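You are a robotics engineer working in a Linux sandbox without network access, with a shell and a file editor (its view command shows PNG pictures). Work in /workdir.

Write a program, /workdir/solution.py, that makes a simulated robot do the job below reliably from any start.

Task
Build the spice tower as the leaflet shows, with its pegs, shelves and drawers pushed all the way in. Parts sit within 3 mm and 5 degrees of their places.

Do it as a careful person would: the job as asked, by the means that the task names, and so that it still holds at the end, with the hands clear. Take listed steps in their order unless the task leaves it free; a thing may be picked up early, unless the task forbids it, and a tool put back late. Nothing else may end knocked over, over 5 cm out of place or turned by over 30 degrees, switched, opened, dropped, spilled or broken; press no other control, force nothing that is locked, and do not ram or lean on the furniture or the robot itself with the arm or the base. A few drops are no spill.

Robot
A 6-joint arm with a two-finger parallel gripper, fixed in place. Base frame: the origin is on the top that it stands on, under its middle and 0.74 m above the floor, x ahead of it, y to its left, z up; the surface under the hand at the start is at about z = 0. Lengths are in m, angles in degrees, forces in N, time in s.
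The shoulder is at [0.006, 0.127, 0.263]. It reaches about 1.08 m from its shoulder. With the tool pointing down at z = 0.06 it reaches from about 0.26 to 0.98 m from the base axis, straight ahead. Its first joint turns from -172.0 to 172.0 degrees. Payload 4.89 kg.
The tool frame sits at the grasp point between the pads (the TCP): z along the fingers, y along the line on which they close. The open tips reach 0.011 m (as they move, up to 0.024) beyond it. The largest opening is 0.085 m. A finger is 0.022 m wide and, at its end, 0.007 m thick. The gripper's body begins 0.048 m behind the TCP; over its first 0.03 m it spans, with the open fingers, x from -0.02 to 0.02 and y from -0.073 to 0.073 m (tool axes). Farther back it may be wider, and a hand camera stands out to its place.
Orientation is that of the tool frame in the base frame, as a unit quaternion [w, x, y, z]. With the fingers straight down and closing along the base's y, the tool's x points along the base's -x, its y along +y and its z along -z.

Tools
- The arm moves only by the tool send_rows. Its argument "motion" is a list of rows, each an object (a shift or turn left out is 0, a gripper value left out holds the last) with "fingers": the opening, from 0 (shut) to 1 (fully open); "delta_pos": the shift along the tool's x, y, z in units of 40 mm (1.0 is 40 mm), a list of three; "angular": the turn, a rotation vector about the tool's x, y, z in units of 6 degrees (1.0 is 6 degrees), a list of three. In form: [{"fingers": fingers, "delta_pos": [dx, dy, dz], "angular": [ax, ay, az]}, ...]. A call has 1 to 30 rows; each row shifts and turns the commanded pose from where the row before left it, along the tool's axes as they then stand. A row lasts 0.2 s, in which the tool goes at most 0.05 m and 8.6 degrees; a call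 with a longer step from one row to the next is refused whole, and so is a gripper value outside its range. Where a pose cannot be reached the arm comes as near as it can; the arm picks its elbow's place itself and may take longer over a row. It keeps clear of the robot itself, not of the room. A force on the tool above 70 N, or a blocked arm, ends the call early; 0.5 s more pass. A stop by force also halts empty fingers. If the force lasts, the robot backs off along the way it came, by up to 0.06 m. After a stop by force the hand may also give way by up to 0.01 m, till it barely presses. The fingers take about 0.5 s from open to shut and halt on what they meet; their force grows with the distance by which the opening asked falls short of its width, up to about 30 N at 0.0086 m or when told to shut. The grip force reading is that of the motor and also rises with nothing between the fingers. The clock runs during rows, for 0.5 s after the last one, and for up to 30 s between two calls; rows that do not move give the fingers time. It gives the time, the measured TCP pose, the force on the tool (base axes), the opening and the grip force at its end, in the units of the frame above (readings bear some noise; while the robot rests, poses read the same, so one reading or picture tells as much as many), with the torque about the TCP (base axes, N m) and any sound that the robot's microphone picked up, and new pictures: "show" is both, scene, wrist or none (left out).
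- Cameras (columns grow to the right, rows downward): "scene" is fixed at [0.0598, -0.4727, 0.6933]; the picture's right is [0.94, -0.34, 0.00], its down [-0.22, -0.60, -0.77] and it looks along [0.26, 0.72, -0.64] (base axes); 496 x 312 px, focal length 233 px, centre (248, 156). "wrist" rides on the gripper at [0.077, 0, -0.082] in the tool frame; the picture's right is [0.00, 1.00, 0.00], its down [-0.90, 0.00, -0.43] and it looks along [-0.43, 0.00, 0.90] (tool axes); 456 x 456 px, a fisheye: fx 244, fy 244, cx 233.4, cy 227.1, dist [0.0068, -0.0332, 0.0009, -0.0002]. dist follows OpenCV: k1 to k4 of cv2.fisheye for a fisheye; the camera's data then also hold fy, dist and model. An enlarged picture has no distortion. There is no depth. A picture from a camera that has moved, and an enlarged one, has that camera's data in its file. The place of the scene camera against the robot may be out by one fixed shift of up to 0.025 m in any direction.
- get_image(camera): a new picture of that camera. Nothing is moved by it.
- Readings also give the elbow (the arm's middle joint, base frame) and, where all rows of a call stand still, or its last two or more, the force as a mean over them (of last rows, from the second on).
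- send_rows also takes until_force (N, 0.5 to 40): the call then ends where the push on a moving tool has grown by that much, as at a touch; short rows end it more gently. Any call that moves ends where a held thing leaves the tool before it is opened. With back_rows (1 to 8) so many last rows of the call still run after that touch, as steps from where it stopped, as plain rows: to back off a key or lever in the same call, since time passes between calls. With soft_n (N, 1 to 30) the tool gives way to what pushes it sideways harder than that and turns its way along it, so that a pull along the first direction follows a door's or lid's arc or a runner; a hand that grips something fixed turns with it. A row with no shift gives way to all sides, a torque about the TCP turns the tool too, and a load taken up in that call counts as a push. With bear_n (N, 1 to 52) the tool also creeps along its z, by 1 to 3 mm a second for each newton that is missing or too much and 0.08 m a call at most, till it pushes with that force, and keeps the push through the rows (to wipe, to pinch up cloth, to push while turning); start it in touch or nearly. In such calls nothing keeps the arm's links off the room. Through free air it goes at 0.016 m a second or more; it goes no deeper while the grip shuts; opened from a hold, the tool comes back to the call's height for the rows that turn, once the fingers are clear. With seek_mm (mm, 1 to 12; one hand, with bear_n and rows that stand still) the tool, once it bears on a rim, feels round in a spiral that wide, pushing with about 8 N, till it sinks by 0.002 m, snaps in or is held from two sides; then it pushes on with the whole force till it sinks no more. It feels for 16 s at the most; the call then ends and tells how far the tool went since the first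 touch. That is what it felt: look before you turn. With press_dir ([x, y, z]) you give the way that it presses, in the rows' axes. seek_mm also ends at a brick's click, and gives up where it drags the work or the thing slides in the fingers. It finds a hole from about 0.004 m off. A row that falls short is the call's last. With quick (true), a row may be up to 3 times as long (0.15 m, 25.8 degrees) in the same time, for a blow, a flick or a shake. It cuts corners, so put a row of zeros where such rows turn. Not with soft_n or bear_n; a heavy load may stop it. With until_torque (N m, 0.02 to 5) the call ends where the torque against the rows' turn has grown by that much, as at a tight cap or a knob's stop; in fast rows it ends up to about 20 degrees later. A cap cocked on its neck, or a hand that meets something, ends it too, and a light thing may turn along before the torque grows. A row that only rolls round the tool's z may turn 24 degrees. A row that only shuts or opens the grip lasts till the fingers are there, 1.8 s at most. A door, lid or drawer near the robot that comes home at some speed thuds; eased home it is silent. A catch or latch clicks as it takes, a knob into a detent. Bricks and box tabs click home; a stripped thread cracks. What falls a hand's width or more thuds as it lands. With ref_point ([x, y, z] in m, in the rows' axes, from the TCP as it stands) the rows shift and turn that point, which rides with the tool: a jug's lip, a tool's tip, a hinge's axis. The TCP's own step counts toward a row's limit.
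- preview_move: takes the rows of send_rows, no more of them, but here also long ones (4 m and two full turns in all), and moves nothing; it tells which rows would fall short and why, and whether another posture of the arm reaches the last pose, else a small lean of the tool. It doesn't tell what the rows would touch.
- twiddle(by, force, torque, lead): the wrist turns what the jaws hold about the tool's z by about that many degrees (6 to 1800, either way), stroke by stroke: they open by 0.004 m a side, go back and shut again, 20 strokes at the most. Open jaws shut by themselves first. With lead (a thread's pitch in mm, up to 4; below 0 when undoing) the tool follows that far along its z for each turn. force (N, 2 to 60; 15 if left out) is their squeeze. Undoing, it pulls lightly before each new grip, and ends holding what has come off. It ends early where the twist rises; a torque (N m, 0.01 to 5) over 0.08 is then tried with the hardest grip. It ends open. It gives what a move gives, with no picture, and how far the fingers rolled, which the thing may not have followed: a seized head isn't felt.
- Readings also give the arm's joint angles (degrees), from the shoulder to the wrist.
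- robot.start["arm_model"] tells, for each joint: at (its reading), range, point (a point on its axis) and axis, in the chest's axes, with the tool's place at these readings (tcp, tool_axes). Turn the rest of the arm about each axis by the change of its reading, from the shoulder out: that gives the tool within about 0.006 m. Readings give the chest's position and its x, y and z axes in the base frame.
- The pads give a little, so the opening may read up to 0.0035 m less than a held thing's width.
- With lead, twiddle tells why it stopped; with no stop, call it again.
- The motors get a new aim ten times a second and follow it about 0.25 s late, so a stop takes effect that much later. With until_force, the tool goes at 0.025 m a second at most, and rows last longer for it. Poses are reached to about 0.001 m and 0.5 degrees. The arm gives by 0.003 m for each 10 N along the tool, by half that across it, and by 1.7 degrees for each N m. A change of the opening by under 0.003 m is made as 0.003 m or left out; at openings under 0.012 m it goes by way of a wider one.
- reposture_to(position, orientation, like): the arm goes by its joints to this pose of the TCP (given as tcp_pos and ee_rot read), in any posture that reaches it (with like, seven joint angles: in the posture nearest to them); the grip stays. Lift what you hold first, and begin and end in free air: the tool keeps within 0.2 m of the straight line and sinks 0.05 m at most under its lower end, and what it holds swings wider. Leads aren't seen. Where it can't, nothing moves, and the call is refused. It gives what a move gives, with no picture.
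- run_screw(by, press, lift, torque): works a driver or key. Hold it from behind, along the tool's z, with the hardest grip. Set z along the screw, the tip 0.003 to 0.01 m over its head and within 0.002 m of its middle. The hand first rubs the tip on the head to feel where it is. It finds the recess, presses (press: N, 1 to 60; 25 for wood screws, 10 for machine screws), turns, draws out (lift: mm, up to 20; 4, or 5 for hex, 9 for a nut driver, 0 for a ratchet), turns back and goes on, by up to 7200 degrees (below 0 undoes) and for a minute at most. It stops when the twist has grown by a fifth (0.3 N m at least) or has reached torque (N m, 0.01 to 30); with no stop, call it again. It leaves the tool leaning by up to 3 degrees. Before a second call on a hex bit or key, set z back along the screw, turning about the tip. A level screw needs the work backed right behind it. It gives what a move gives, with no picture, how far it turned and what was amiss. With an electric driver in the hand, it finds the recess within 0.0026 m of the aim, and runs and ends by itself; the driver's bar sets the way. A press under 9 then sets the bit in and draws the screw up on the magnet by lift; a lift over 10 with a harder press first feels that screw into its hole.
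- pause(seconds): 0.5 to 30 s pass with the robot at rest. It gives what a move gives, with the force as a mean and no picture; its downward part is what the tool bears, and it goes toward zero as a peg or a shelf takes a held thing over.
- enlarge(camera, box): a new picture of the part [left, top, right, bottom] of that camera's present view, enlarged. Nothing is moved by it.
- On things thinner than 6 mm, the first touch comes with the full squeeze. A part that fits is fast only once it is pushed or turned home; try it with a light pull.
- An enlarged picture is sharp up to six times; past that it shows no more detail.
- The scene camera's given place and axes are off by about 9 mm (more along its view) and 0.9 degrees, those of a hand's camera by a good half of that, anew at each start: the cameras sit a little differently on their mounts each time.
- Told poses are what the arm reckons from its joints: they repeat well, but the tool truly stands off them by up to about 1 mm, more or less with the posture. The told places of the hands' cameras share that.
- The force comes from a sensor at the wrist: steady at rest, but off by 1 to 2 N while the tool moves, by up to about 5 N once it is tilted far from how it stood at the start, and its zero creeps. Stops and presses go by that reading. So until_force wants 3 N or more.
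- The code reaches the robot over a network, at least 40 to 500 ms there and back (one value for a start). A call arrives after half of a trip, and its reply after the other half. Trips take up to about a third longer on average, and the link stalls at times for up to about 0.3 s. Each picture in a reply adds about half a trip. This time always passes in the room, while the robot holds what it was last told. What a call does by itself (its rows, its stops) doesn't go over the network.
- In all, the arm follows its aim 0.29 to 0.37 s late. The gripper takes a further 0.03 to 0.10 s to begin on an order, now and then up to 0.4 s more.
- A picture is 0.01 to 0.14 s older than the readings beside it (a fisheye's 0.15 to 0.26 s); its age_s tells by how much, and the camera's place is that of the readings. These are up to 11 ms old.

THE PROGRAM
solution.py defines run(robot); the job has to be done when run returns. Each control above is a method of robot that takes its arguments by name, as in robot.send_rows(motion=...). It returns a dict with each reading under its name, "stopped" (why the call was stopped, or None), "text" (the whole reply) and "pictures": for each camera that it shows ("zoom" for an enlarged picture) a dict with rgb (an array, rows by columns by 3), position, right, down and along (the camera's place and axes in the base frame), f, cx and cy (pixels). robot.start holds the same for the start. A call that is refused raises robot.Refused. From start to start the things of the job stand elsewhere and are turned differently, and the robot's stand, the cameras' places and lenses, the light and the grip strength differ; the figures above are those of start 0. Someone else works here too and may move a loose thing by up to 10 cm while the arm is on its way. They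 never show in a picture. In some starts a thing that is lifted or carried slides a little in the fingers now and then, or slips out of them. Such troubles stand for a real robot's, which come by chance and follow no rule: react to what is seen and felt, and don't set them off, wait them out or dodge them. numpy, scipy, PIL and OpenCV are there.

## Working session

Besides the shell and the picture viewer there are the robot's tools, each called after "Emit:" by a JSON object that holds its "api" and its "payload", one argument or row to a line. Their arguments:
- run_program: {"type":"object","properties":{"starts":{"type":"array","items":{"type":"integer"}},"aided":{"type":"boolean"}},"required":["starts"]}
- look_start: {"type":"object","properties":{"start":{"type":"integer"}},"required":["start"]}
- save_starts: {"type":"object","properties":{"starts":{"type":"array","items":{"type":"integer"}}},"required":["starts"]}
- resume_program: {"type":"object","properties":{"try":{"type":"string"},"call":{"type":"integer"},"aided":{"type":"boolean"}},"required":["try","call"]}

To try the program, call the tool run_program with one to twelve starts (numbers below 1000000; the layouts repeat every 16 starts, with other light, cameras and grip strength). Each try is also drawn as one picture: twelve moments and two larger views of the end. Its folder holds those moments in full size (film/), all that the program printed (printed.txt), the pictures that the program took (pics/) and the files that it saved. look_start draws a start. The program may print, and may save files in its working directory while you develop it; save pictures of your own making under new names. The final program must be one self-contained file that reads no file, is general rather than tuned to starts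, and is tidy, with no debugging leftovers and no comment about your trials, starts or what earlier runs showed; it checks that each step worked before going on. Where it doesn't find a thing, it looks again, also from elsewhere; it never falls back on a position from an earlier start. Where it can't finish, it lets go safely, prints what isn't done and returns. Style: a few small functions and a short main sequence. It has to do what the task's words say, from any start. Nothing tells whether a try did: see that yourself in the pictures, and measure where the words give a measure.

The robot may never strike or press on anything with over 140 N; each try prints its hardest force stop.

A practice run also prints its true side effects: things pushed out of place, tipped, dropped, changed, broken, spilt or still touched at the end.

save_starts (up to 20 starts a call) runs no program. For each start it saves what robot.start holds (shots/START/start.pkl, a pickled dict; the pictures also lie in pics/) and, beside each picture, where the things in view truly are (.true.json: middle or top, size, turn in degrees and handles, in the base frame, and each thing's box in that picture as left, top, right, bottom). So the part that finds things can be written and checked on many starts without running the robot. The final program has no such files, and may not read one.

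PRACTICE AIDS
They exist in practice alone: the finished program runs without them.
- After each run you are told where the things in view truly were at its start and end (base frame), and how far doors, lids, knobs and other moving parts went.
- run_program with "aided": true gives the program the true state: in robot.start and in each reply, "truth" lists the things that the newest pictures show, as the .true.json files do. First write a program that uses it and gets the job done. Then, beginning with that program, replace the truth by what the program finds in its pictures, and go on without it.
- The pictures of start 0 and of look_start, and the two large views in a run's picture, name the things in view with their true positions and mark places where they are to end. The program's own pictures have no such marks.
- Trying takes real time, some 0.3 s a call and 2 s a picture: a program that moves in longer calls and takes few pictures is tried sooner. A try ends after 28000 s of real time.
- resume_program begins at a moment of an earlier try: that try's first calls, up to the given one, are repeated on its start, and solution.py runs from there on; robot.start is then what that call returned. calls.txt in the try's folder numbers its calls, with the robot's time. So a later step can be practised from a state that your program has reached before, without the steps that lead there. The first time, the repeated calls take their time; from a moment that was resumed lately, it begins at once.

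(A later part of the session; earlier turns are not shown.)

```bash
cd /workdir && cat src/f_eyes.py src/i_job.py
```

```text
# ---------------------------------------------------------------- looking

ALL_ROUND = range(0, 360, 20)
SURE, LIKELY = 0.32, 0.2     # the ratings of a thing that is found from close by, and from far off
PLAIN, FAINT = 0.16, 0.11    # the support for a thing that is measured, or just there


class Eyes:
    """Takes the wrist camera to things, finds them and measures them."""

    def __init__(self, arm):
        data = arm.reply['pictures']['wrist']
        told = shift(*np.multiply(data['position'], 1000))
        told[:3, :3] = Rotation.from_matrix(np.c_[data['right'], data['down'], data['along']]).as_matrix()
        self.arm, self.camera = arm, Camera(inv(arm.pose) @ told, SWIVEL_SIGMAS)
        self.first = Picture(data, self.camera, arm.pose, arm.width)

    def picture(self, points=None):
        """The whole view, or the part of it that has these points, enlarged."""
        arm, size = self.arm, len(self.first.tones)
        if points is None:
            data = arm.robot.get_image(camera='wrist')['pictures']['wrist']
        else:
            pixels = self.first.pixels(apply(self.first.tool @ inv(arm.pose), points)).clip(0, size)
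            distance = norm(apply(inv(arm.pose @ LENS), points), axis=1).mean()
            half = min(max(np.ptp(pixels, axis=0).max() / 2 + 10, 50 * self.first.focal / distance), 160)
            middle = ((pixels.min(0) + pixels.max(0)) / 2).clip(half, size - half)
            data = arm.robot.enlarge(camera='wrist',
                                     box=[int(v) for v in np.r_[middle - half, middle + half]])['pictures']['zoom']
        return Picture(data, self.camera, arm.pose, arm.width)

    def around(self, *but):
        """The things in known places, the load among them."""
        arm = self.arm
        return arm.known(*but) + ([] if arm.load in (None, *but) else [replace(arm.load, pose=arm.pose @ arm.hold)])

    def go_to_see(self, target, distance, slants, yaws, earlier, room):
        """Takes the camera to the nearest free place with a new view of the target. False if there is none."""
        arm, now = self.arm, joints_for(self.arm.aim, 30)
        options = []
        for (rank, slant), yaw in itertools.product(enumerate(slants), yaws):
            lens = shift(*target) @ turn(z=yaw) @ turn(y=-slant) @ DOWN @ shift(z=-distance) @ turn(y=-12)
            joints = joints_for(lens @ inv(LENS))
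            fresh = all(unit(lens[:3, 3] - target) @ unit(picture.eye - target) < 0.86 for picture in earlier)
            if joints is not None and fresh:
                options.append((abs(joints - now).max() + 70 * rank, lens))
        for _, lens in sorted(options, key=lambda option: option[0]):
            hidden = any(shape.hides(apply(inv(pose), [target]), apply(inv(pose), lens[:3, 3]), 3)[0]
                         for shape, pose in scenery(arm.known()) if not encloses(shape, pose, target))
            tool = lens @ inv(LENS)
            if not hidden and arm.clearance(tool, laden=True) > room and (way := arm.way_to(tool)):
                arm.go(way)
                return True
        return False

    def views(self, target, radius, distance, count=2, slants=(25, 12, 40, 55), yaws=ALL_ROUND):
        """Pictures of all within the radius of the target, from different sides."""
        pictures = []
        while len(pictures) < count and any(self.go_to_see(target, distance + more, slants, yaws, pictures, room)
                                            for room in ([15] if pictures else [15, 2]) for more in (0, 80, 160)):
            across = np.array([self.arm.pose[:3, 1],
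                               np.cross(self.arm.pose[:3, 1], unit(target - apply(self.arm.pose, LENS[:3, 3])))])
            pictures.append(self.picture(target + radius * np.vstack([across, -across])))
        return pictures

    def wide_views(self, spot):
        return self.views(spot * [1, 1, 0], 215, 380, slants=(12, 25, 40))

    def leads(self, thing, spot, pictures):
        """The likeliest places for the thing in wide views of the spot."""
        matches = recognise(thing.kind, pictures, spot, 200, self.around()) if pictures else []
        return [apply(pose, thing.kind.shape.middle) for _, pose in apart(thing.kind.shape, matches)[:3]]

    def spot(self, thing, place, reach=45, askew=False):
        """Looks for a lost thing from close by. True if it lies within reach of this place."""
        radius = thing.kind.shape.radius
        yaws = heading(thing.pose) + 90 + np.arange(-60, 61, 20) if thing.kind is LEAFLET else ALL_ROUND
        pictures = self.views(place, radius + reach, radius + 170, yaws=yaws)
        matches = recognise(thing.kind, pictures, place, reach, self.around(), askew) if pictures else []
        if matches and matches[0][0] > SURE:
            shape, pose = thing.kind.shape, settled(thing.kind, matches[0][1])
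            floor = min(thing.kind.floors[:2], key=lambda height: abs(height - shape.foot(pose)))
            thing.pose, thing.lost, thing.misses = shape.set_on(pose, max(shape.foot(pose), floor - 0.5)), False, 0
            for other in self.arm.known(thing):
                other.lost = other.name not in BOARDS and other.kind is not STAND \
                    and collide(shape, thing.pose, other.kind.shape, other.pose)
        return not thing.lost

    def find(self, thing):
        """Measures the thing where it was last; if it is gone, searches around there and then all over the work."""
        last = thing.middle.clip(max=(np.inf, np.inf, thing.kind.shape.radius / 2))
        thing.lost = True
        if self.spot(thing, last, 65):
            return
        for spot in [last] + [other.middle for other in self.arm.things if other.kind in (BASE, *BOARDS.values())]:
            if any(self.spot(thing, place) for place in self.leads(thing, spot, self.wide_views(spot))):
                return
        for base in [other for other in self.arm.known() if other.kind is BASE]:
            if any(self.spot(thing, apply(base.pose @ turn(z=yaw), (85, 0, 10)), 75) for yaw in range(0, 360, 90)):
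                return
        around = [last] + [last + 105 * turn(z=yaw)[:3, 0] for yaw in range(0, 360, 60)]
        if thing.name not in ('leaflet', 'tower') and any(self.spot(thing, place, 65, askew=True) for place in around):
            return
        self.arm.mistrust(last, 250)
        thing.misses += 1
        raise Setback(f'the {thing.name} is nowhere to be seen', 3)

    def find_front(self, base):
        """Turns the base's frame so that the label is at its front."""
        faces, reds = [base.pose, base.pose @ turn(z=180)], []
        for face in faces:
            yaws = heading(face) + 90 + np.array([0, -25, 25])
            pictures = self.views(apply(face, [0, -57, 13]), 70, 230, 1, (55, 42, 30), yaws)
            middle, ends = ([(picture.colours(apply(face, box(xs, (-58,), (8, 13, 18)))) @ HUES)[:, 2].mean()
                             for picture in pictures]
                            for xs in (tuple(range(-22, 23, 4)), (-50, -42, -34, 34, 42, 50)))
            reds.append(middle[0] - ends[0] if pictures else -0.06)
        if abs(reds[0] - reds[1]) < 0.03:
            raise Setback('the label of the base cannot be made out')
        base.pose = levelled(faces[np.argmin(reds)])

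    def confirm(self, thing):
        """Checks from where the hand stands that the thing has not been moved, and measures it anew."""
        shape = thing.kind.shape
        picture = self.picture(apply(thing.pose, shape.corners))
        doubt = doubt_at_rest(shape, thing.pose, 1.5, 1.5, 0.7, 0.7, 0.7, 1.5)
        match = fit(shape, thing.pose, doubt, [picture], scenery(self.around(thing)))
        if match.seen and match.support < FAINT:
            thing.lost = True
            raise Setback(f'the {thing.name} is not where it was')
        thing.pose = match.pose

    def measure_hold(self):
        """Measures how the load sits in the fingers; it may have slid down or swivelled. False if it cannot be made out."""
        arm, shape = self.arm, self.arm.load.kind.shape
        picture = self.picture(apply(arm.pose @ arm.hold, shape.corners))
        pads = inv(arm.hold) @ shift(z=fingertips(arm.width) - 8)
        down = np.r_[pads[:3, :3] @ (arm.pose[2, :3] * (1, 0, 1)), 0, 0, 0]
        loose = min(shape.radius / 60, 1)    # small things have no leverage to turn in the fingers
        doubts = [doubt_about(pads, play, 0.5, play, *loose ** 2 * np.array([cocked, swivel, cocked]) + 0.1)
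                  + np.outer(down, down) * slide ** 2
                  for play, slide, swivel, cocked in ((0.6, 0, 1.5, 0.8), (0.6, 8, 1, 0.8), (1, 0, 3, 3),
                                                      (1, 0, 7, 1), (4, 6, 9, 2))]
        guesses = [arm.pose @ arm.hold @ pads @ turn(y=angle) @ inv(pads)
                   for angle in (range(-45, 46, 15) if arm.grip.swivels else [0])]
        match = max((fit_plainest(shape, guess, doubts, [picture], scenery(self.around(arm.load))) for guess in guesses),
                    key=lambda match: match.support)
        seen = match.support > arm.load.kind.distinct
        if seen:
            arm.hold = inv(arm.pose) @ match.pose
        return seen

    def measure_tower(self, tower, picture=None, spreads=(1, 5)):
        """Measures where the tower stands, as seen from where the hand is now. False if it cannot be made out."""
        shape, guess = assembly(tower.done).shape, levelled(tower.base.pose)
        picture = picture or self.picture(apply(guess, shape.corners))
        others = scenery(self.around(tower.base, *list(tower.parts)[:tower.done]))
        doubts = [np.diag(np.square([spread, spread, 0.3, 0.1, 0.1, spread / 2]))
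                  + doubt_about(inv(guess) @ picture.tool, *ARM_SIGMAS) for spread in spreads]
        match = fit_plainest(shape, guess, doubts, [picture], others)
        if match.support > PLAIN:
            tower.stand_at(match.pose)
        return match.support > PLAIN

    def measure_sway(self, tower, place):
        """Measures how far the tower's top is pushed over along the x of this place; infinite if it cannot be made out."""
        top = next(thing for thing in tower.parts if thing.kind is TOP)
        upright = tower.base.pose @ place @ shift(-place[:3, 0] @ place[:3, 3], 0, -10)
        doubt = np.diag(np.square([5, 0.7, 0.5, 0.3, 0.3, 0.5]))
        match = fit(TOP.shape, upright @ shift(4), doubt, [self.picture(apply(upright, TOP.shape.corners))],
                    scenery(self.around(top)))
        return max(between(upright, match.pose)[0], 0) if match.support > PLAIN else np.inf

    def find_tower(self, tower):
        """Finds the tower as a whole; it may have been pushed about."""
        was, members = tower.base.pose, (tower.base, *tower.parts)
        whole = Thing('tower', assembly(tower.done), was)
        for member in members:
            member.lost = True
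        self.find(whole)
        for member in members:
            member.lost = False
        tower.stand_at(min((levelled(whole.pose @ turn(z=yaw)) for yaw in BOTH), key=lambda pose: norm(between(was, pose)[3:])))

    def inspect(self, tower, thing):
        """Measures how a part sits in the tower."""
        kind, way = thing.kind, unit(np.array(thing.kind.entry, float))
        if way[1]:
            yaws = heading(tower.base.pose) + 90 + np.arange(-40, 41, 20)
            pictures = self.views(apply(thing.pose, kind.shape.middle * (0, 0, 1) - 50 * way),
                                  110, 270, 2, (55, 45, 65, 35), yaws)
        else:
            pictures = self.views(thing.middle, 110, 270)
        if not pictures:
            raise Setback(f'there is no view of the {thing.name}')
        stands = []
        for picture in pictures:
            if not self.measure_tower(tower, picture):
                tower.base.lost = True
                raise Setback('the tower is not where it was')
            stands.append(tower.base.pose)
        for picture, stand in zip(pictures, stands):
            picture.tool = tower.base.pose @ inv(stand) @ picture.tool
        doubts = [np.diag(np.square([*0.7 + spread * abs(way), 1, 1, 1])) for spread in (2, 8)]
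        match = fit_plainest(kind.shape, thing.pose, doubts, pictures, scenery(self.around(thing)))
        if (match.overall if kind is SHELF else match.support) < PLAIN:    # a shelf's ends hardly show against the sides
            del tower.parts[thing]
            thing.lost = True
            raise Setback(f'the {thing.name} is not in its place')
        thing.pose = match.pose
        tower.add(thing)


# ---------------------------------------------------------------- the job

class Job:
    """The steps of the job. Each may be begun again after a setback."""

    def __init__(self, robot):
        self.arm = Arm(robot)
        self.eyes = Eyes(self.arm)
        self.tower = self.leaflet = self.leaflet_home = None
        self.fitted = {}    # the part that was put in at each step of the plan

    def persist(self, action, *arguments, patience=12):
        """Begins the action again after each setback, as long as the patience lasts."""
        while patience > 0:
            try:
                self.arm.recover()
                if self.arm.load:
                    self.put_back()
                return action(*arguments)
            except (Setback, self.arm.robot.Refused) as setback:
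                print(f'Setback: {setback}.')
                patience -= getattr(setback, 'gravity', 1)
        raise Setback('the step is given up')

    def put_back(self):
        """Lays the load down where it was taken, or else where the hand can."""
        arm, thing = self.arm, self.arm.load
        grip = replace(arm.grip, pose=inv(arm.hold))
        poses = (pose for pose in [thing.pose, *spare_poses(arm, thing)] if room_to_take(arm, thing, pose, grip) > -0.5)
        lay_down(arm, self.eyes, next(poses, thing.pose))
        thing.lost = True

    def discover(self, name, kind, pictures, centre, reach):
        matches = recognise(kind, pictures, centre, reach, self.arm.things)
        if not matches or matches[0][0] < LIKELY:
            raise Setback(f'the {name} is not to be seen')
        self.arm.things.append(Thing(name, kind, matches[0][1]))
        return self.arm.things[-1]

    def survey(self):
        """Finds the base, the leaflet and the boards from high up, and with them how the camera sits."""
        arm, eyes = self.arm, self.eyes
        del arm.things[1:]
        arm.slide(shift(z=470 - arm.aim[2, 3]) @ arm.aim, 200)
        sweep, over = [], []
        for azimuth in np.array([15, -15, -45]) + RANDOM.uniform(-5, 5):
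            arm.travel(turn(z=azimuth) @ shift(620, 0, 470) @ DOWN)
            sweep.append(eyes.picture())
        calibrate_on_table(eyes.camera, sweep)
        calibrate_on_pads(eyes.camera, sweep)
        base = self.discover('base', BASE, sweep, (450, -100), 750)
        azimuth = max(np.degrees(np.arctan2(base.middle[1], base.middle[0])), -52)
        for roll in np.array([-105, 0, 105]) + RANDOM.uniform(-10, 10):
            arm.travel(turn(z=azimuth) @ shift(min(norm(base.middle[:2]), 680), 0, 470) @ turn(z=roll) @ DOWN)
            over.append(eyes.picture())
        self.leaflet = self.discover('leaflet', LEAFLET, over, base.middle, 520)
        for name, kind in PACKED_BOARDS.items():
            board = self.discover(name, kind, over, base.middle, 520)
            board.pose = levelled(board.pose)
        self.tower = Tower(base)
        self.calibrate()

    def calibrate(self):
        base = self.tower.base
        pictures = self.eyes.views(base.middle, 100, 250, 4, (35, 22, 48))
        base.pose, misfit = calibrate_on_base(self.eyes.camera, pictures, base.pose)
        if len(pictures) < 2 or misfit > 4:
            raise Setback('the pictures of the base do not agree')

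    def move_leaflet(self, pose):
        arm, leaflet = self.arm, self.leaflet
        grip = next(taking_grips(arm, leaflet, pose, taking_grips(arm, leaflet, leaflet.pose, LEAFLET.grips)), None)
        if grip is None:
            raise Setback('there is no way to take the leaflet')
        take(arm, self.eyes, leaflet, grip)
        if self.leaflet_home is None:
            self.leaflet_home = levelled(leaflet.pose)
        lay_down(arm, self.eyes, pose)

    def clear_leaflet(self):
        """Stands the leaflet a little aside if the arm's shoulder would touch it."""
        if self.leaflet.lost:
            self.eyes.find(self.leaflet)
        pose = levelled(self.leaflet.pose)
        if hinders(self.arm, self.leaflet, pose):
            places = (pose @ shift(way * (far + 30)) for far in range(60, 220, 20) for way in (1, -1)
                      if not hinders(self.arm, self.leaflet, pose @ shift(way * far, 20)))
            self.move_leaflet(next(places, pose))
            self.calibrate()

    def return_leaflet(self):
        for _ in range(3 * (self.leaflet_home is not None)):
            self.eyes.find(self.leaflet)
            if norm(between(self.leaflet_home, self.leaflet.pose)) < 20:
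                return
            self.move_leaflet(self.leaflet_home)

    def find_parts(self, board):
        """Finds the parts that came on a board."""
        arm, eyes = self.arm, self.eyes
        pictures = eyes.wide_views(board.middle)
        board.pose = levelled(fit(board.kind.shape, board.pose, np.diag([25, 25, 0.3, 0.01, 0.01, 2]), pictures).pose)
        arm.things = [thing for thing in arm.things if thing.name not in dict(ON_BOARD[board.name])]
        for name, spot in ON_BOARD[board.name]:
            part = Thing(name, next(kind for other, kind, _ in PLAN if other == name), board.pose, lost=True)
            places = [apply(board.pose, spot)] if spot else eyes.leads(part, board.middle, pictures)
            if not any(eyes.spot(part, place) for place in places):
                eyes.find(part)
            arm.things.append(part)
        board.kind = BOARDS[board.name]

    def set_base(self):
        """Leaves the base where the tower can be built, moving it there if need be."""
        arm, eyes, base = self.arm, self.eyes, self.tower.base
        for _ in range(3):
            eyes.find(base)
            eyes.find_front(base)
            eyes.confirm(base)
            if workable(arm, base.pose, 3):
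                return
            grip, site = choose_site(arm, base)
            take(arm, eyes, base, grip)
            lay_down(arm, eyes, site)
        raise Setback('the base does not stand where the tower can be built')

    def lay_anew(self, thing, fitting, stage):
        """Moves or turns a part so that it comes nearer to being taken for fitting. False if there is no way."""
        plan = regrip_plan(stage, thing, takers(self.arm, thing), fitting)
        if plan:
            take(self.arm, self.eyes, thing, plan[0])
            lay_down(self.arm, self.eyes, plan[1])
            thing.lost = True
        return bool(plan)

    def push_out(self, thing):
        """Pushes a part that cannot be taken into the open. False if there is no way."""
        plan, thing.lost = shove_plan(self.arm, thing), True
        if plan:
            shove(self.arm, *plan)
            self.arm.mistrust(thing.middle + (plan[1] - plan[0])[:3, 3], thing.kind.shape.radius)
        return bool(plan)

    def clear_forecourt(self, but):
        """Lays the loose drawers elsewhere that are in the way in front of the tower."""
        for thing in self.arm.known(but, *self.tower.parts):
            if thing.name.endswith('drawer') and collide(FORECOURT, self.tower.base.pose, thing.kind.shape, thing.pose):
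                if not self.lay_anew(thing, thing.kind.grips, self.arm):
                    self.push_out(thing)

    def tip_out(self, peg):
        """Empties the next of the drawers near to where a peg has vanished, since it may have fallen in."""
        arm = self.arm
        drawers = sorted((thing for thing in arm.known(*self.tower.parts) if thing.name.endswith('drawer')),
                         key=lambda drawer: norm(drawer.middle - peg.middle))
        for drawer in drawers[peg.misses - 1:peg.misses]:
            if norm(drawer.middle - peg.middle) < 300 and (plan := tipping_plan(arm, drawer, peg)):
                take(arm, self.eyes, drawer, plan[0])
                arm.travel(plan[1] @ inv(arm.hold))
                arm.slide(arm.aim, rest=6)
                self.put_back()
                self.eyes.spot(peg, plan[1][:3, 3] * (1, 1, 0), 90)
                self.eyes.find(drawer)

    def find_lost(self):
        if any(thing.lost for thing in (self.tower.base, *self.tower.parts)):
            if self.tower.parts:
                self.eyes.find_tower(self.tower)
            else:
                self.set_base()
        for thing in sorted(self.arm.things, key=lambda thing: thing.misses):
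            if thing.misses and thing.kind is PEG:
                self.tip_out(thing)
            if thing.lost:
                self.eyes.find(thing)

    def lay_out(self):
        """Readies the small parts while the tower is not yet in the hand's way."""
        arm, site = self.arm, self.tower.base.pose
        stage = staged(arm, arm.things + [Thing('tower', assembly(3), site)])
        for thing in arm.things * 3:
            self.find_lost()
            fitting = [grip for name, _, place in PLAN[3:] if name == thing.name
                       for grip in fitting_grips(stage, thing, site @ place)]
            if fitting and not any(taking_grips(stage, thing, thing.pose, fitting if thing.kind is PEG else thing.kind.grips)):
                self.lay_anew(thing, fitting, stage)

    def fetch(self, name, place):
        """Takes a part of that name in a grip with which it can be fitted, laying it anew if need be."""
        arm, eyes = self.arm, self.eyes
        loose = [thing for thing in arm.things if thing.name == name and thing not in self.tower.parts]
        for _ in range(5):
            self.find_lost()
            thing, fitting, grip = choose_part(arm, loose, self.tower.base.pose @ place)
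            if grip:
                take(arm, eyes, thing, grip)
                return thing
            if not fitting:
                self.clear_forecourt(thing)
            elif not any(self.lay_anew(thing, fitting, arm) for thing in loose) and not any(map(self.push_out, loose)):
                break
        raise Setback(f'the {name} cannot be taken the right way')

    def fit_part(self, number, allowances=(1.2, 1.6, 2.2)):
        """Does one step of the plan, and sees that the part is home: within the next allowance after each push."""
        arm, eyes, tower = self.arm, self.eyes, self.tower
        name, kind, place = PLAN[number]
        self.find_lost()
        if self.fitted.get(number) not in tower.parts:
            self.fitted[number] = self.fetch(name, place)
            insert(arm, eyes, tower, place)
            if kind.pushed:
                push_home(arm, eyes, tower, self.fitted[number], place)
        thing = self.fitted[number]
        for allowed in allowances:
            eyes.inspect(tower, thing)
            if shortfall(tower, thing, place) < (2.5 if kind.entry[2] else allowed):
                tower.done = max(tower.done, number + 1)
                return
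            if kind.pushed:
                push_home(arm, eyes, tower, thing, place)
        raise Setback(f'the {name} is not all the way in')

    def look_over(self):
        """Checks the drawers and the pegs once more. A push on one peg eases the other out a little, so these take turns."""
        for number in (9, 8, 7):
            self.persist(self.fit_part, number)
        for number in (4, 3, 4, 3):
            self.persist(self.fit_part, number, (1.9, 1.9, 2.2))

    def withdraw(self):
        """Takes the hand clear; what it still holds is first set down right below."""
        arm = self.arm
        arm.recover()
        if arm.load:
            ease(arm, [shift(z=-arm.load.kind.shape.foot(arm.aim @ arm.hold)) @ arm.aim], speed=25)
            let_go(arm, arm.grip.opening)
        arm.travel(raised(arm.aim, 420))


def run(robot):
    job = Job(robot)
    try:
        job.persist(job.survey)
        job.persist(job.clear_leaflet)
        for board in [thing for thing in job.arm.things if thing.name in BOARDS]:
            job.persist(job.find_parts, board)
        job.persist(job.set_base)
        job.persist(job.lay_out)
        for number in range(len(PLAN)):
            job.persist(job.fit_part, number)
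        job.look_over()
        print('The tower is built.')
    except Setback:
        print('Not done:', ', '.join(name for name, _, _ in PLAN[job.tower.done if job.tower else 0:]) or 'the last check')
    with suppress(Setback):
        job.persist(job.return_leaflet, patience=6)
    with suppress(Setback):
        job.withdraw()
```

```bash
cd /workdir && cat src/h_handling.py dev/lib.py dev/ed.py dev/build.sh dev/x_log.py
```

```text
# ---------------------------------------------------------------- handling

def let_go(arm, opening):
    if arm.load:
        arm.release()
    arm.fingers(opening)
    arm.slide(arm.aim @ shift(z=-60), 70)


def take(arm, eyes, thing, grip):
    """Closes the fingers on the thing and lifts it clear."""
    thing.tries.append((grip, thing.pose))
    arm.fingers(grip.opening)
    arm.travel(thing.pose @ grip.pose @ shift(z=-60))
    eyes.confirm(thing)
    arm.slide(thing.pose @ grip.pose @ shift(z=-40))
    try:
        if ease(arm, [thing.pose @ grip.pose], speed=25) > 2:
            arm.mistrust(thing.middle, 130)
            raise Setback(f'the fingers met something on their way to the {thing.name}')
        eyes.confirm(thing)
        arm.fingers(0)
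        if abs(arm.width - grip.width) > 3.5:
            raise Setback(f'the fingers missed the {thing.name}')
    except Setback:
        let_go(arm, grip.opening)
        thing.lost = True
        raise
    arm.load, arm.grip, arm.hold = thing, grip, inv(grip.pose)
    if not arm.slide([pose @ grip.pose for pose in lifting(thing, arm.aim @ arm.hold, grip)[1:]], 50) or not eyes.measure_hold():
        raise Setback(f'the {thing.name} did not come up as it should')


def lay_down(arm, eyes, pose):
    """Sets the held thing down at the pose, feeling for the surface."""
    *lowering, above = lifting(arm.load, pose, arm.grip)
    arm.travel(above @ inv(arm.hold))
    eyes.measure_hold()
    arm.slide([shift(z=12) @ lowered @ inv(arm.hold) for lowered in lowering[::-1]], 50)
    ease(arm, [shift(z=height) @ pose @ inv(arm.hold) for height in (2, 0.5, -1)], 2.5)
    let_go(arm, arm.grip.opening)


def shove(arm, start, end):
    """Pushes what lies between these poses along with the shut fingers, gently."""
    arm.fingers(0)
    arm.travel(start @ shift(z=-60))
    arm.slide(start @ shift(z=-30))
    if ease(arm, [start], speed=25) < 2:
        arm.slide(end, 25, until_force=6)
    arm.slide(arm.aim @ shift(z=-60), 70)


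def ease(arm, poses, limit=4, speed=15):
    """Goes through the poses, feeling at each, till a force over the limit resists. Gives the way that is left."""
    calm, way = arm.force, unit(poses[-1][:3, 3] - arm.aim[:3, 3])
    for pose in poses:
        if not arm.slide(pose, speed, rest=4, until_force=max(6, limit + 2)) or (calm - arm.force) @ way > limit:
            break
    return (poses[-1] - arm.pose)[:3, 3] @ way


def touch_down(arm, pose):
    """Lowers the load to about this pose till it bears on something, and gives the height over the pose at which it touched."""
    forces = []
    for height in np.arange(3.6, -5, -0.6):
        arm.slide(shift(z=height) @ pose, 10, rest=4)
        if forces and arm.force[2] - np.mean(forces) > 1.1:
            return arm.pose[2, 3] - pose[2, 3]
        forces.append(arm.force[2])
    raise Setback(f'the {arm.load.name} does not come down on anything')


def approach(arm, eyes, tower, pose):
    """Takes the tool to a pose against the tower, and measures the tower from there or else from elsewhere."""
    arm.travel(tower.base.pose @ pose)
    if not eyes.measure_tower(tower):
        eyes.find_tower(tower)
        if not tower.parts and not workable(arm, tower.base.pose, 2):
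            tower.base.lost = True
            raise Setback('the base has been moved')
        arm.travel(tower.base.pose @ pose)


def insert(arm, eyes, tower, place):
    """Lines the held part up with its seat by sight, and eases it in as far as the fingers have room."""
    thing, kind, length = arm.load, arm.load.kind, norm(arm.load.kind.entry)
    closing = arm.grip.pose[:3, 1]
    unsure = unit(np.cross(kind.entry, closing)) if kind.entry[2] else np.array([0, 0, -1])
    over = np.array([0, 0, 5 * (kind is PEG)])    # a peg must not catch on the top's edge

    def tool(far, aside=(0, 0, 0)):
        return tower.base.pose @ short_of(kind, place, far) @ shift(*aside) @ shift(z=kind.lift) @ inv(arm.hold)

    def measure_hold():
        if not eyes.measure_hold():
            raise Setback(f'the {thing.name} does not sit right in the fingers')

    def line_up(aside):
        """Comes before the mouth of the seat. A peg finds its height by touching the top."""
        arm.slide(tool(length + 3, aside + over), 30, rest=4)
        if kind is PEG:
            aside = aside + (0, 0, touch_down(arm, tool(length + 3, aside)) + 0.55 + aside[2] / 3)
            for height in (2, 0):
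                arm.slide(tool(length + 3, aside + (0, 0, height)), 10, rest=4)
        return aside

    def entered(left, aside):
        """A peg that rubs takes the loose top along with next to no force, so it is drawn back by what the top has moved."""
        if kind is PEG:
            left = min(left + eyes.measure_sway(tower, place), length)
            arm.slide(tool(left, aside), 10)
        return left < length - 4.5

    approach(arm, eyes, tower, inv(tower.base.pose) @ tool(length + 40, over))
    start = arm.aim
    measure_hold()
    try:
        for aside in (np.zeros(3), 1.3 * unsure, -1.3 * unsure, closing, -closing):
            arm.slide(tool(length + 9, aside + over), 40, rest=4)
            measure_hold()
            eyes.measure_tower(tower, spreads=(1, 2))
            gap, left = room_to_fit(arm, thing, tower.base.pose @ place, replace(arm.grip, pose=inv(arm.hold)), run_up=3, slack=4)
            if gap < -1:
                raise Setback(f'the hand has no room to put the {thing.name} in')
            aside = line_up(aside)
            stations = [length - 1, length - 4, *np.linspace(length - 8, left, int(length - left) // 12 + 2)]
            if ease(arm, [tool(far, aside) for far in stations], 8 if kind.entry[2] else 1.2) < 2.5 and entered(left, aside):
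                let_go(arm, arm.grip.opening)
                return tower.add(thing)
            arm.slide(tool(length + 3, aside), 20, rest=0)
        raise Setback(f'the {thing.name} does not go in')
    except Setback:
        arm.slide([tool(length + 9, over), start], 30)
        raise


def shortfall(tower, thing, place):
    """How far the part still has to go into its place."""
    return -between(place, tower.parts[thing])[:3] @ unit(np.array(thing.kind.entry, float))


def push_home(arm, eyes, tower, thing, place):
    """Pushes a peg, a shelf or a drawer in with the fingertips."""
    push, short = choose_push(arm, thing, tower.base.pose @ place), max(shortfall(tower, thing, place), 0)
    if not push:
        raise Setback(f'the hand has no room to push the {thing.name}')

    def tool(far):
        return short_of(thing.kind, tower.base.pose @ place, far) @ push.pose

    arm.fingers(push.opening)
    approach(arm, eyes, tower, inv(tower.base.pose) @ tool(70))
    arm.slide(tool(short + 16), 50, rest=4)
    left = ease(arm, [tool(far) for far in [*np.linspace(short, 0, int(short) // 10 + 2), -1.2, -2.4]], 1.5) - 2.4
    thing.pose = short_of(thing.kind, tower.base.pose @ place, max(left, 0))
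    tower.add(thing)
    arm.slide(tool(left + 7), 8, rest=0)
    arm.slide(tool(70), 70)
import glob,pickle,sys,time,json
def _load(g):
    for f in sorted(glob.glob('/workdir/src/[a-z]_*.py')):
        exec(compile(open(f).read(),f,'exec'),g)
_load(globals())
np.set_printoptions(precision=2,suppress=True,linewidth=170)
def tile(ims,cols,path='/workdir/view/a.png'):
    h=max(i.shape[0] for i in ims); w=max(i.shape[1] for i in ims)
    M=np.zeros((h*((len(ims)+cols-1)//cols),w*cols,3),np.uint8)
    for k,i in enumerate(ims): M[k//cols*h:k//cols*h+i.shape[0],k%cols*w:k%cols*w+i.shape[1]]=i
    cv2.imwrite(path,M[...,::-1])
exec(open('/workdir/dev/truth.py').read())
KINDS={'base':BASE,'side':SIDE,'top':TOP,'peg':PEG,'shelf':SHELF,'leaflet':LEAFLET,**BOARDS,**{c+' drawer':k for c,k in DRAWERS.items()}}
def survey_dir(l): return f'/workdir/runs/010_start{l}' if l<4 else f'/workdir/runs/011_start{l+16}'
def layout(l):
    T=[Thing(n,KINDS.get(n,DRAWER),p) for n,p in pickle.load(open(survey_dir(l)+'/things.pkl','rb'))]
    T=[t for t in T if t.name!='leaflet']+[t for t in T if t.name=='leaflet'][:1]
    for t in T:
        if t.name=='peg' and t.pose[2,3]<-1: t.pose=shift(z=9)@t.pose@turn(x=90)@shift(z=-9)
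    if l==3: [t for t in T if 'yellow' in t.name][0].pose=shift(856,-589,4)@turn(z=-29)
    return T
def why(arm,pose,width,ignore=None):
    q=joints_for(pose)
    if q is None:
        R=JOINT_RANGES.copy(); JOINT_RANGES[:]=[-999,999]; q=joints_for(pose); JOINT_RANGES[:]=R
        return f'ik{None if q is None else [(i+1,round(v)) for i,v in enumerate(q) if not R[i,0]<=v<=R[i,1]]}'
    g=arm.clearance(pose,width,ignore)
    if g>0: return ''
    T=arm.things; out=[]; H=globals()['SAFE_HEIGHT']; globals()['SAFE_HEIGHT']=-1e4
    for t in [None]+T:
        if t is ignore and t: continue
        arm.things=[t] if t else []
        h=arm.clearance(pose,width)
        if h<=0: out.append(f"{t.name if t else 'table'}{h:.0f}")
        if h<=0 and not t: break
    arm.things=T; globals()['SAFE_HEIGHT']=H
    return ','.join(out) or f'zone{g:.0f}' 
def why_take(arm,t,pose,k):
    tool=pose@k.pose
    for i,(p,w) in enumerate([(tool,k.width),(shift(z=25)@tool,k.width)]+[(tool@shift(z=-b),k.opening) for b in (0,30,60)]):
        r=why(arm,p,w,t)
        if r: return f'{i}:{r}'
    return 'ok' 
def survey_log(l): return pickle.load(open(survey_dir(l)+'/log.pkl','rb'))
class Fake:
    def __init__(s,l): s.start=pickle.load(open(f'/workdir/shots/{l}/start.pkl','rb'))
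def pic_of(e,cam):
    p=Picture(e['pic'],cam,e['T'],e['w']); p.rgb=e['pic']['rgb']; return p
def overlay(p,items,others=(),sc=1.0,colour=(0,255,255)):
    im=cv2.resize(p.rgb,None,fx=sc,fy=sc,interpolation=cv2.INTER_CUBIC); im=(255*(im/255)**0.7).astype(np.uint8)
    for k,(shape,pose) in enumerate(items):
        for q in Outline(shape,pose,p,[*others,*items[:k],*items[k+1:]]).pixels*sc:
            if sc>1.2: cv2.circle(im,tuple(q.astype(int)),1,colour,-1)
            else: im[int(q[1]),int(q[0])]=colour
    return im
def perr(shape,a,b,sym=()):
    "middle error in world, rotation error deg (min over symmetries)"
    d=apply(a,shape.middle)-apply(b,shape.middle)
    r=min((between(b@S,a)[3:] for S in (np.eye(4),*sym)),key=norm)
    return np.r_[d,r]
def load(s,run='014'):
    L=pickle.load(open(f'/workdir/runs/{run}_start{s}/log.pkl','rb')); cam=Camera(np.eye(4),SWIVEL_SIGMAS); P={}
    for e in L: P.setdefault(e['tag'],[]).append(pic_of(e,cam))
    return L,P,cam
def middles(s,run='014'):
    "true middles by name from all the truths in the log"
    d={}
    for e in pickle.load(open(f'/workdir/runs/{run}_start{s}/log.pkl','rb')):
        for t in e['truth'] or []:
            n=NAMES.get(t['name']); c=np.array(t['centre'])*1000
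            if n and not any(norm(c-x[0])<15 for x in d.get(n,[])): d.setdefault(n,[]).append((c,t))
    return d
def show(res,kind,tr,n=3):
    out=[]; seen=[]
    for r,q in res:
        m=apply(q,kind.shape.middle)
        if any(norm(m-x)<25 for x in seen): continue
        seen.append(m); d=min(norm(m-x) for x in tr); out.append(f"{r*100:.0f}"+(f'*{d:.0f}' if d<25 else ''))
    return ' '.join(out[:n])

MULTS={'':None,'over':(1.5,1.5,1.5),'pink':(1.15,0.97,0.85),'cyan':(0.85,1,1.1),'dark':(.6,.6,.6)}
def hues(t): return t@HUES
class Run:
    def __init__(s,d,mult=None):
        s.L=pickle.load(open(f'/workdir/runs/{d}/log.pkl','rb')); s.mult=mult; s.gains=np.ones(3)
        if s.L and s.L[0]['tag']=='': c=Camera(None,None); calibrate_on_table(c,[s.pic(i) for i in range(3)]); s.gains=c.gains
    def pic(s,i,cam=None):
        e=s.L[i]
        if e['pic']['rgb'].ndim<3:
            e['pic']['rgb']=cv2.imdecode(e['pic']['rgb'],1)
            if s.mult is not None: e['pic']['rgb']=(e['pic']['rgb']*np.array(s.mult)).clip(0,255).astype(np.uint8)
        return pic_of(e,cam or Camera(e['lens'] if 'lens' in e else e['error']@LENS@turn(z=90),ARM_SIGMAS,s.gains))
    def things(s,i): return [Thing(n,{**KINDS,'stand':STAND}[n],p,l) for n,p,l in s.L[i]['things']]
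    def truth(s,i,name): return [t for t in s.L[i]['truth'] or [] if NAMES.get(t['name'])==name]
def plan_view(things,centre,marks=(),half=330,px=450):
    im=np.full((px,px,3),255,np.uint8); f=lambda p:np.int32((np.asarray(p)[...,:2]-centre[:2])*(1,-1)*px/2/half+px/2)
    for t in sorted(things,key=lambda t:t.middle[2]):
        for pc in t.kind.shape.pieces:
            q=apply(t.pose,pc); c=int(220-min(q[:,2].max(),230)*.8); h=cv2.convexHull(f(q)); cv2.fillConvexPoly(im,h,(c,c,min(255,c+30))); cv2.polylines(im,[h],True,(0,0,0),1)
    for shape,pose,col in marks:
        for pc in shape.pieces: cv2.polylines(im,[cv2.convexHull(f(apply(pose,pc)))],True,col,1)
    return im

class Plain:
    "pictures of a run without a log; base=(x,y,yaw) at the start calibrates the camera"
    def __init__(s,run,base):
        s.fs=sorted(glob.glob(f'/workdir/runs/{run}/pics/*.png'),key=lambda f:int(f.split('/')[-1].split('_')[0]))[2:]
        s.arm=Arm(Fake(0)); s.eyes=Eyes(s.arm); s.cam=s.eyes.camera; s.lens0=s.cam.lens
        P=[s.pic(k,85) for k in range(3)]; calibrate_on_table(s.cam,P); calibrate_on_pads(s.cam,P)
        b,m=calibrate_on_base(s.cam,[s.pic(k,85) for k in range(6,10)],shift(*base[:2])@turn(z=base[2])); s.misfit=m
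    def pic(s,k,w=26):
        d=json.load(open(s.fs[k][:-3]+'json')); d['rgb']=cv2.imread(s.fs[k])[...,::-1].copy()
        told=shift(*np.multiply(d['position'],1000)); told[:3,:3]=Rotation.from_matrix(np.c_[d['right'],d['down'],d['along']]).as_matrix()
        p=Picture(d,s.cam,told@inv(s.lens0),w); p.rgb=d['rgb']; return p
def sub(f,a,b,n=1):
    s=open(f).read(); assert a in s,(f,a); open(f,'w').write(s.replace(a,b) if n==0 else s.replace(a,b,n))
def cut(f,a,b,new):
    s=open(f).read(); i=s.index(a); j=s.index(b,i) if b else len(s); open(f,'w').write(s[:i]+new+s[j:])
A,B,C,D,E,F,G,H,I=sorted(__import__('glob').glob('/workdir/src/[a-i]_*.py'))
#!/bin/bash
cd /workdir; cat src/[a-z]_*.py "$@" > solution.py; python3 -c "import solution" && wc -l solution.py


import pickle, sys, time, builtins
np.set_printoptions(precision=1,suppress=True,linewidth=200)
LOG=[]; TXT=[]; TAG=['']; SPY=[None]
NAMES={'spice tower base':'base','grooved side':'side','tower top':'top','locking peg':'peg','sliding shelf':'shelf','green spice drawer':'green drawer','yellow spice drawer':'yellow drawer','blue spice drawer':'blue drawer','spice tower leaflet':'leaflet','tower drawer board':'drawer board','tower panel board':'panel board'}
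def note(*a):
    s=SPY[0]; TXT.append(f"[{s.n} p{len(LOG)-1} t{s.last['time']:.0f}] "+' '.join(f'{x:.2f}' if isinstance(x,(float,np.floating)) else str(x) for x in a))
def print(*a): note('##',*a); builtins.print(f'[{SPY[0].n}]',*a)
class Spy:
    "records pictures (and truth, when aided)"
    def __init__(s,robot): s.r=robot; s.start=robot.start; s.Refused=robot.Refused; s.last=robot.start; s.truth=robot.start.get('truth'); s.arm=None; s.n=0
    def __getattr__(s,n):
        def call(**k):
            r=getattr(s.r,n)(**k); s.n+=1
            if 'tcp_pos' in r:
                s.last=r
                if r['stopped'] or r.get('sound'): note('   stop',(r['stopped'] or '')[:60],r.get('sound'))
                for l in r['text'].split('\n'):
                    if 'leant' in l or 'out of reach' in l: note('## text',l[:150])
                if 'until_force' in k and TAG[0]=='ease': EASE.append(r)
            if n in('get_image','enlarge'):
                s.truth=r.get('truth'); a=s.arm; pic=dict(list(r['pictures'].values())[0]); pic['rgb']=cv2.imencode('.png',pic['rgb'])[1]
                LOG.append(dict(tag=TAG[0],pic=pic,T=a.pose,aim=a.aim,w=a.width,truth=s.truth,load=a.load and a.load.name,hold=a.hold,things=[(t.name,t.pose,t.lost) for t in a.things],time=s.last['time'],lens=JOB[0].eyes.camera.lens,done=JOB[0].tower and JOB[0].tower.done))
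            return r
        return call
JOB=[None]; EASE=[]; FITS=[]; RATES=[]
def vs(name,kind,pose):
    c=[t for t in SPY[0].truth or [] if NAMES.get(t['name'])==name]
    if not c: return '(no truth)'
    m=apply(pose,kind.shape.middle); t=min(c,key=lambda t:norm(np.array(t['centre'])*1000-m))
    return f"err{m-np.array(t['centre'])*1000} tilt {np.degrees(np.arccos(np.clip(pose[2,2],-1,1))):.1f}/{t['tilt']}"
def wrap(owner,name,after,before=None):
    f=owner[name] if isinstance(owner,dict) else getattr(owner,name)
    def g(*a,**k):
        old=TAG[0]; TAG[0]=name; pre=before(*a) if before else None; n=len(FITS); r='EXC'
        try: r=f(*a,**k); return r
        finally:
            TAG[0]=old
            try: after(r,pre,FITS[n:],*a)
            except Exception as e: note('logfail',name,repr(e))
    if isinstance(owner,dict): owner[name]=g
    else: setattr(owner,name,g)
_fit=fit
def fit(*a): m=_fit(*a); FITS.append(round(100*float(m.support))+round(m.seen,2)); return m
_recognise=recognise
def recognise(*a): r=_recognise(*a); RATES.append([round(float(x),2) for x,_ in r[:1]]); return r
G=globals()
wrap(Eyes,'spot',lambda r,p,F,e,t,pl,*a:note(' spot',t.name,r,RATES[-1],pl.round(),vs(t.name,t.kind,t.pose) if r else ''))
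wrap(Eyes,'find_front',lambda r,p,F,e,t:note(' front',heading(t.pose),[u['yaw'] for u in SPY[0].truth or [] if NAMES.get(u['name'])=='base']))
wrap(Eyes,'confirm',lambda r,p,F,e,t:note(' confirm',t.name,F,between(p,t.pose),vs(t.name,t.kind,t.pose)),lambda e,t:t.pose)
wrap(Eyes,'measure_hold',lambda r,p,F,e:note(' hold',F,between(shift(),e.arm.hold@e.arm.grip.pose),vs(e.arm.load.name,e.arm.load.kind,e.arm.pose@e.arm.hold)))
wrap(Eyes,'measure_tower',lambda r,p,F,e,t,*a:note(' tower',F,between(p,t.base.pose),vs('base',BASE,t.base.pose)),lambda e,t,*a:t.base.pose)
wrap(Eyes,'measure_sway',lambda r,p,F,*a:note(' sway',r,F))
wrap(Eyes,'find_tower',lambda r,p,F,e,t:note('## find_tower',between(p,t.base.pose)),lambda e,t:t.base.pose)
wrap(Eyes,'inspect',lambda r,p,F,e,t,u:note(' inspect',u.name,F[-2:],u in t.parts and between(PLAN[[k for k,v in JOB[0].fitted.items() if v is u][0]][2],t.parts[u]),vs(u.name,u.kind,u.pose)))
wrap(G,'ease',lambda r,p,F,arm,poses,*a:note(' ease',r,'off',between(arm.aim,arm.pose),'F',*[(np.array(x['contact_force'])-p[1])@arm.aim[:3,:3] for x in EASE[p[0]:]]),lambda arm,*a:(len(EASE),arm.force))
for n in ('take',): wrap(G,n,lambda *a:None,lambda arm,e,t,g:note('take',t.name,t.kind.grips.index(g)))
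for n in ('lay_down','insert','push_home'): wrap(G,n,lambda r,p,F,arm,*a:note(' done w',arm.width),lambda *a,n=n:note(n))
wrap(Job,'discover',lambda r,p,F,j,n,k,*a:note(' discover',n,RATES[-1],r!='EXC' and vs(n,k,r.pose)))
wrap(G,'calibrate_on_base',lambda r,p,F,c,P,b:note(' calib',len(P),r[1],between(shift(),c.lens@inv(LENS@turn(z=90))),vs('base',BASE,r[0])))
wrap(G,'calibrate_on_pads',lambda r,p,F,c,P:note(' pads',F,np.array(c.gains)*100,between(shift(),c.lens@inv(LENS@turn(z=90)))))
wrap(Job,'fit_part',lambda *a:None,lambda j,n,*a:note('STEP',n,PLAN[n][0],'cpu',time.process_time()))
import io,base64
ALLKINDS=[BASE,SIDE,TOP,PEG,SHELF,LEAFLET,STAND,*DRAWERS.values(),*BOARDS.values(),*PACKED_BOARDS.values()]
def snapshot(j):
    T=j.arm.things; ix=lambda t:T.index(t) if t in T else None
    return dict(things=[(t.name,ALLKINDS.index(t.kind),t.pose,t.lost) for t in T],base=ix(j.tower.base),parts=[(ix(t),p) for t,p in j.tower.parts.items()],
        fitted={n:ix(t) for n,t in j.fitted.items()},done=j.tower.done,leaflet=ix(j.leaflet),home=j.leaflet_home,lens=j.eyes.camera.lens,gains=j.eyes.camera.gains,aim=j.arm.aim)
def restore(j,d):
    T=j.arm.things=[Thing(n,ALLKINDS[k],p,l) for n,k,p,l in d['things']]; j.tower=Tower(T[d['base']]); j.tower.parts={T[i]:p for i,p in d['parts']}
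    j.tower.done=d['done']; j.fitted={n:T[i] for n,i in d['fitted'].items()}; j.leaflet=T[d['leaflet']]; j.leaflet_home=d['home']; j.eyes.camera.lens=d['lens']; j.eyes.camera.sigmas=ARM_SIGMAS; j.eyes.camera.gains=d.get('gains',(1,1,1)); j.arm.aim=d['aim']
SNAPS=[]; COUNT=[0]; STATE=[None]
_persist=Job.persist
def persist(j,action,*a,**k):
    COUNT[0]+=1
    if STATE[0] and COUNT[0]<STATE[0][1]: return
    if j.tower and not j.arm.load: SNAPS.append((SPY[0].n,COUNT[0],action.__name__+str([getattr(x,'name',x) for x in a]),snapshot(j)))
    return _persist(j,action,*a,**k)
Job.persist=persist
_init=Job.__init__
def init(s,robot):
    if STATE[0]:
        robot.n=STATE[0][0]+1; robot.last=robot.start=robot.r.send_rows(motion=[{}],show='wrist'); robot.truth=robot.start.get('truth')
    _init(s,robot); JOB[0]=s; robot.arm=s.arm
    if STATE[0]: restore(s,STATE[0][3])
Job.__init__=init
_run=run
def run(robot):
    SPY[0]=Spy(robot)
    try: _run(SPY[0])
    except Exception as e:
        import traceback; note(traceback.format_exc()); builtins.print(traceback.format_exc(limit=-2))
    note('END cpu',time.process_time()); pickle.dump(LOG,open('log.pkl','wb')); pickle.dump(SNAPS,open('snaps.pkl','wb')); open('log.txt','w').write('\n'.join(TXT)+'\n')
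```

```bash
cd /workdir && ls runs | tail -90 | tr '\n' ' '; echo; for d in runs/03[5-9]_* runs/04*; do [ -f $d/log.pkl ] && echo -n "$(basename $d) "; done; echo; cat src/d_arm.py | sed -n 1,140p
```

```text
028_start14 028_start3 028_start49 028_start50 028_start51 028_start59 028_start9 029_start59 030_start1021 031_start1021 031_start1025 031_start59 031_start64 031_start65 031_start66 031_start67 031_start68 031_start69 031_start70 031_start71 031_start9 032_start66 032_start67 032_start71 032_start72 032_start73 032_start74 032_start75 032_start76 032_start77 032_start78 032_start79 032_start80 033_start67 034_start66 034_start67 034_start75 034_start76 034_start81 034_start82 034_start83 034_start84 034_start85 034_start86 034_start87 034_start88 035_start83 036_start84 037_start89 037_start91 037_start92 037_start93 037_start94 038_start95 038_start96 038_start97 038_start98 038_start99 039_start100 039_start101 039_start102 039_start103 039_start104 039_start106 040_start107 040_start108 040_start109 040_start110 040_start111 040_start112 040_start113 040_start114 040_start115 040_start120 040_start121 041_start112 042_start89 043_start89 044_start122 044_start123 044_start124 044_start125 044_start126 044_start127 044_start128 044_start129 044_start130 044_start131 044_start132 044_start133 
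036_start84 037_start89 037_start91 037_start92 037_start93 037_start94 042_start89 043_start89 
# ---------------------------------------------------------------- moving

SAFE_HEIGHT, ELBOW_ROOM = 300, 220    # below that height the arm stays so near to the things of the job
ROOMY = 28                            # the clearance that is kept on the way
HUB = shift(520, -150, 520) @ turn(z=-15) @ DOWN


class Arm:
    """Moves the tool clear of the things it knows of, and keeps track of what it holds."""

    def __init__(self, robot):
        self.robot, self.reply = robot, robot.start
        self.aim = self.haven = self.pose           # where the tool was sent last, and last within the joints' ranges
        self.things = [Thing('stand', STAND, shift())]
        self.load = self.grip = self.hold = None    # the held thing, its grip, and its pose in the tool frame

    @property
    def pose(self):
        pose = shift(*np.multiply(self.reply['tcp_pos'], 1000))
        pose[:3, :3] = Rotation.from_quat(np.roll(self.reply['ee_rot'], -1)).as_matrix()
        return pose

    @property
    def width(self):
        return self.reply['grip_width'] * 1000

    @property
    def force(self):
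        return np.array(self.reply['contact_force'])

    def known(self, *but):
        """The things that lie about in known places."""
        return [thing for thing in self.things if not thing.lost and thing not in (self.load, *but)]

    def mistrust(self, point, reach):
        """Takes note that the loose things within reach of the point may have been moved."""
        for thing in self.known():
            near = thing.kind.shape.distance(apply(inv(thing.pose), [point]))[0] < reach
            thing.lost = near and thing.name not in (*BOARDS, 'stand')

    def clearance(self, pose, width=None, ignore=None, laden=False):
        """The least gap between the robot at this tool pose and the things, safety margins taken off."""
        joints = joints_for(pose, LEEWAY)
        if joints is None:
            return -np.inf
        hand = hand_shape(round(self.width if width is None else width))
        frames = arm_frames(joints)
        points = [apply(pose, hand.points)] + [apply(frames[k], centres) for k, centres, _ in ARM_BALLS]
        margins = [0.5 + 0.06 * (hand.high[2] - hand.points[:, 2])] \
            + [np.full(len(centres), radius) for _, centres, radius in ARM_BALLS]
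        if laden and self.load:
            points.append(apply(pose @ self.hold, self.load.kind.shape.points[::3]))
            margins.append(np.zeros(len(points[-1])))
        points, margins = np.vstack(points), np.concatenate(margins)
        gap, astray = min(50, (points[:, 2] - margins).min()), points[:, 2] - margins < SAFE_HEIGHT
        if gap < -5:
            return gap
        for thing in self.things:
            shape, local = thing.kind.shape, thing.pose[:3, :3].T @ (points - thing.pose[:3, 3]).T
            beyond = outside(local, shape.low[:, None], shape.high[:, None])
            astray &= norm(thing.pose[:2, :3] @ beyond, axis=0) + margins > ELBOW_ROOM
            near = norm(beyond, axis=0) - margins < max(gap, 0.1)
            if thing not in (self.load, ignore) and near.any():
                gap = min(gap, (shape.distance(local.T[near]) - margins[near]).min())
        return min(gap, (points[astray, 2] - margins[astray] - SAFE_HEIGHT).min(initial=gap))

    def follow(self, poses, rest=2, **options):
        """Sends the poses as rows and rests for some more. False if the arm was stopped, fell short or met something."""
        poses = [*poses, *[poses[-1]] * rest]
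        for rows in np.array_split(poses, -(-len(poses) // 30)):
            changes = [between(a, b).round(4) for a, b in zip([self.aim, *rows], rows)]
            self.reply = self.robot.send_rows(
                motion=[{'delta_pos': list(c[:3] / 40), 'angular': list(c[3:] / 6)} for c in changes], **options)
            error = between(rows[-1], self.pose)    # rows add up unseen, so the reckoned aim is drawn to the readings
            self.aim = rows[-1] @ step(error * (1 if self.reply['stopped'] or norm(error) > 1.2 else 0.4))
            if joints_for(self.aim, LEEWAY) is not None:
                self.haven = self.aim
            if self.load and (self.width < 1.5 or 'left the tool' in (self.reply['stopped'] or '')):
                thing = self.release()
                thing.pose, thing.lost = thing.kind.shape.set_on(thing.pose, 0), True
                raise Setback(f'the {thing.name} slipped out of the fingers')
            if self.reply['stopped'] or norm(error) > 8 or 'leant' in self.reply['text']:
                return False
        return True

    def slide(self, goals, speed=100, **options):
        """Goes straight to the goal, or through each of several, at the speed in mm/s."""
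        poses = [self.aim]
        for goal in np.reshape(goals, (-1, 4, 4)):
            start, change = poses[-1], between(poses[-1], goal)
            count = int(max(norm(change[:3]) * 5 / speed, norm(change[3:]) / 5.5)) + 1
            poses += [start @ step(change * (k + 1) / count) for k in range(count)]
        return self.follow(poses[1:], **options)

    def leeway(self, pose):
        """The clearance of the robot with its load. A load that swivels also has to stay about as upright as it is."""
        gap = self.clearance(pose, laden=True)
        if self.load and self.grip.swivels:
            gap = min(gap, 3 * (tilt(self.aim @ self.hold) + 20 - tilt(pose @ self.hold)))
        return gap

    def risk(self, way, ends, limit=np.inf):
        """How much too near the way comes to things, summed up till it passes the limit.

        The ends, each a pose with its clearance, may be tight; away from them more and more room is asked for.
        """
        least, risk = min(0, *(gap - 3 for _, gap in ends)), 0 if way else np.inf
        for k in np.argsort(-abs(np.arange(len(way)) - len(way) / 2)):
            wanted = min(ROOMY, *(gap - 3 + norm(between(end, way[k])) / 2 for end, gap in ends))
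            gap = self.leeway(way[k])
            if least < gap < 22:    # so near, a thing could stand between two rows
                gap = min(gap, *(self.leeway(way[k] @ step(between(way[k], way[j]) / 3))
                                 for j in (k - 1, k + 1) if 0 <= j < len(way)))
            risk += max(wanted - gap, 0) ** 2 if gap > least else np.inf
            if risk >= limit:
                break
        return risk

    def way_out(self, pose):
        """The pose, or one a little way off, from which the tool can best be raised."""
        ends = [(pose, self.clearance(pose, laden=True))]
        moves = [(0, 0, 0), (0, 0, -60), (0, 0, -130),
                 *[turn(z=yaw)[:3, 0] * far - (0, 0, 10) for far in (25, 70) for yaw in range(0, 360, 45)]]
        return min((pose @ shift(*move) for move in moves),
                   key=lambda out: max(self.risk(joint_way([pose, *climb(out, 380)]), ends), 200))

    def toll(self, way):
        """What speaks against a free way: its length, and how far a load could fall from it, above all near the table's edge."""
        if not way or not self.load:
            return 4 * len(way)
        shape, poses = self.load.kind.shape, np.array(way) @ self.hold
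        margins = inland(self, poses[:, :3] @ np.r_[shape.middle, 1])
        falls = (1 + (1 - margins / 60).clip(0)) @ [shape.foot(pose) for pose in poses]
        return 6 * len(way) + falls / 12 + norm((margins + 10).clip(max=0)) ** 2 / 15

    def ways(self, start, end, goal):
        """Ways to the goal that pass these two poses, those with the least toll first."""
        options = routes(start, end, self.load and self.grip)
        if self.load and not self.grip.swivels:
            centre = next(thing.middle for thing in self.things if thing.kind is BASE)
```

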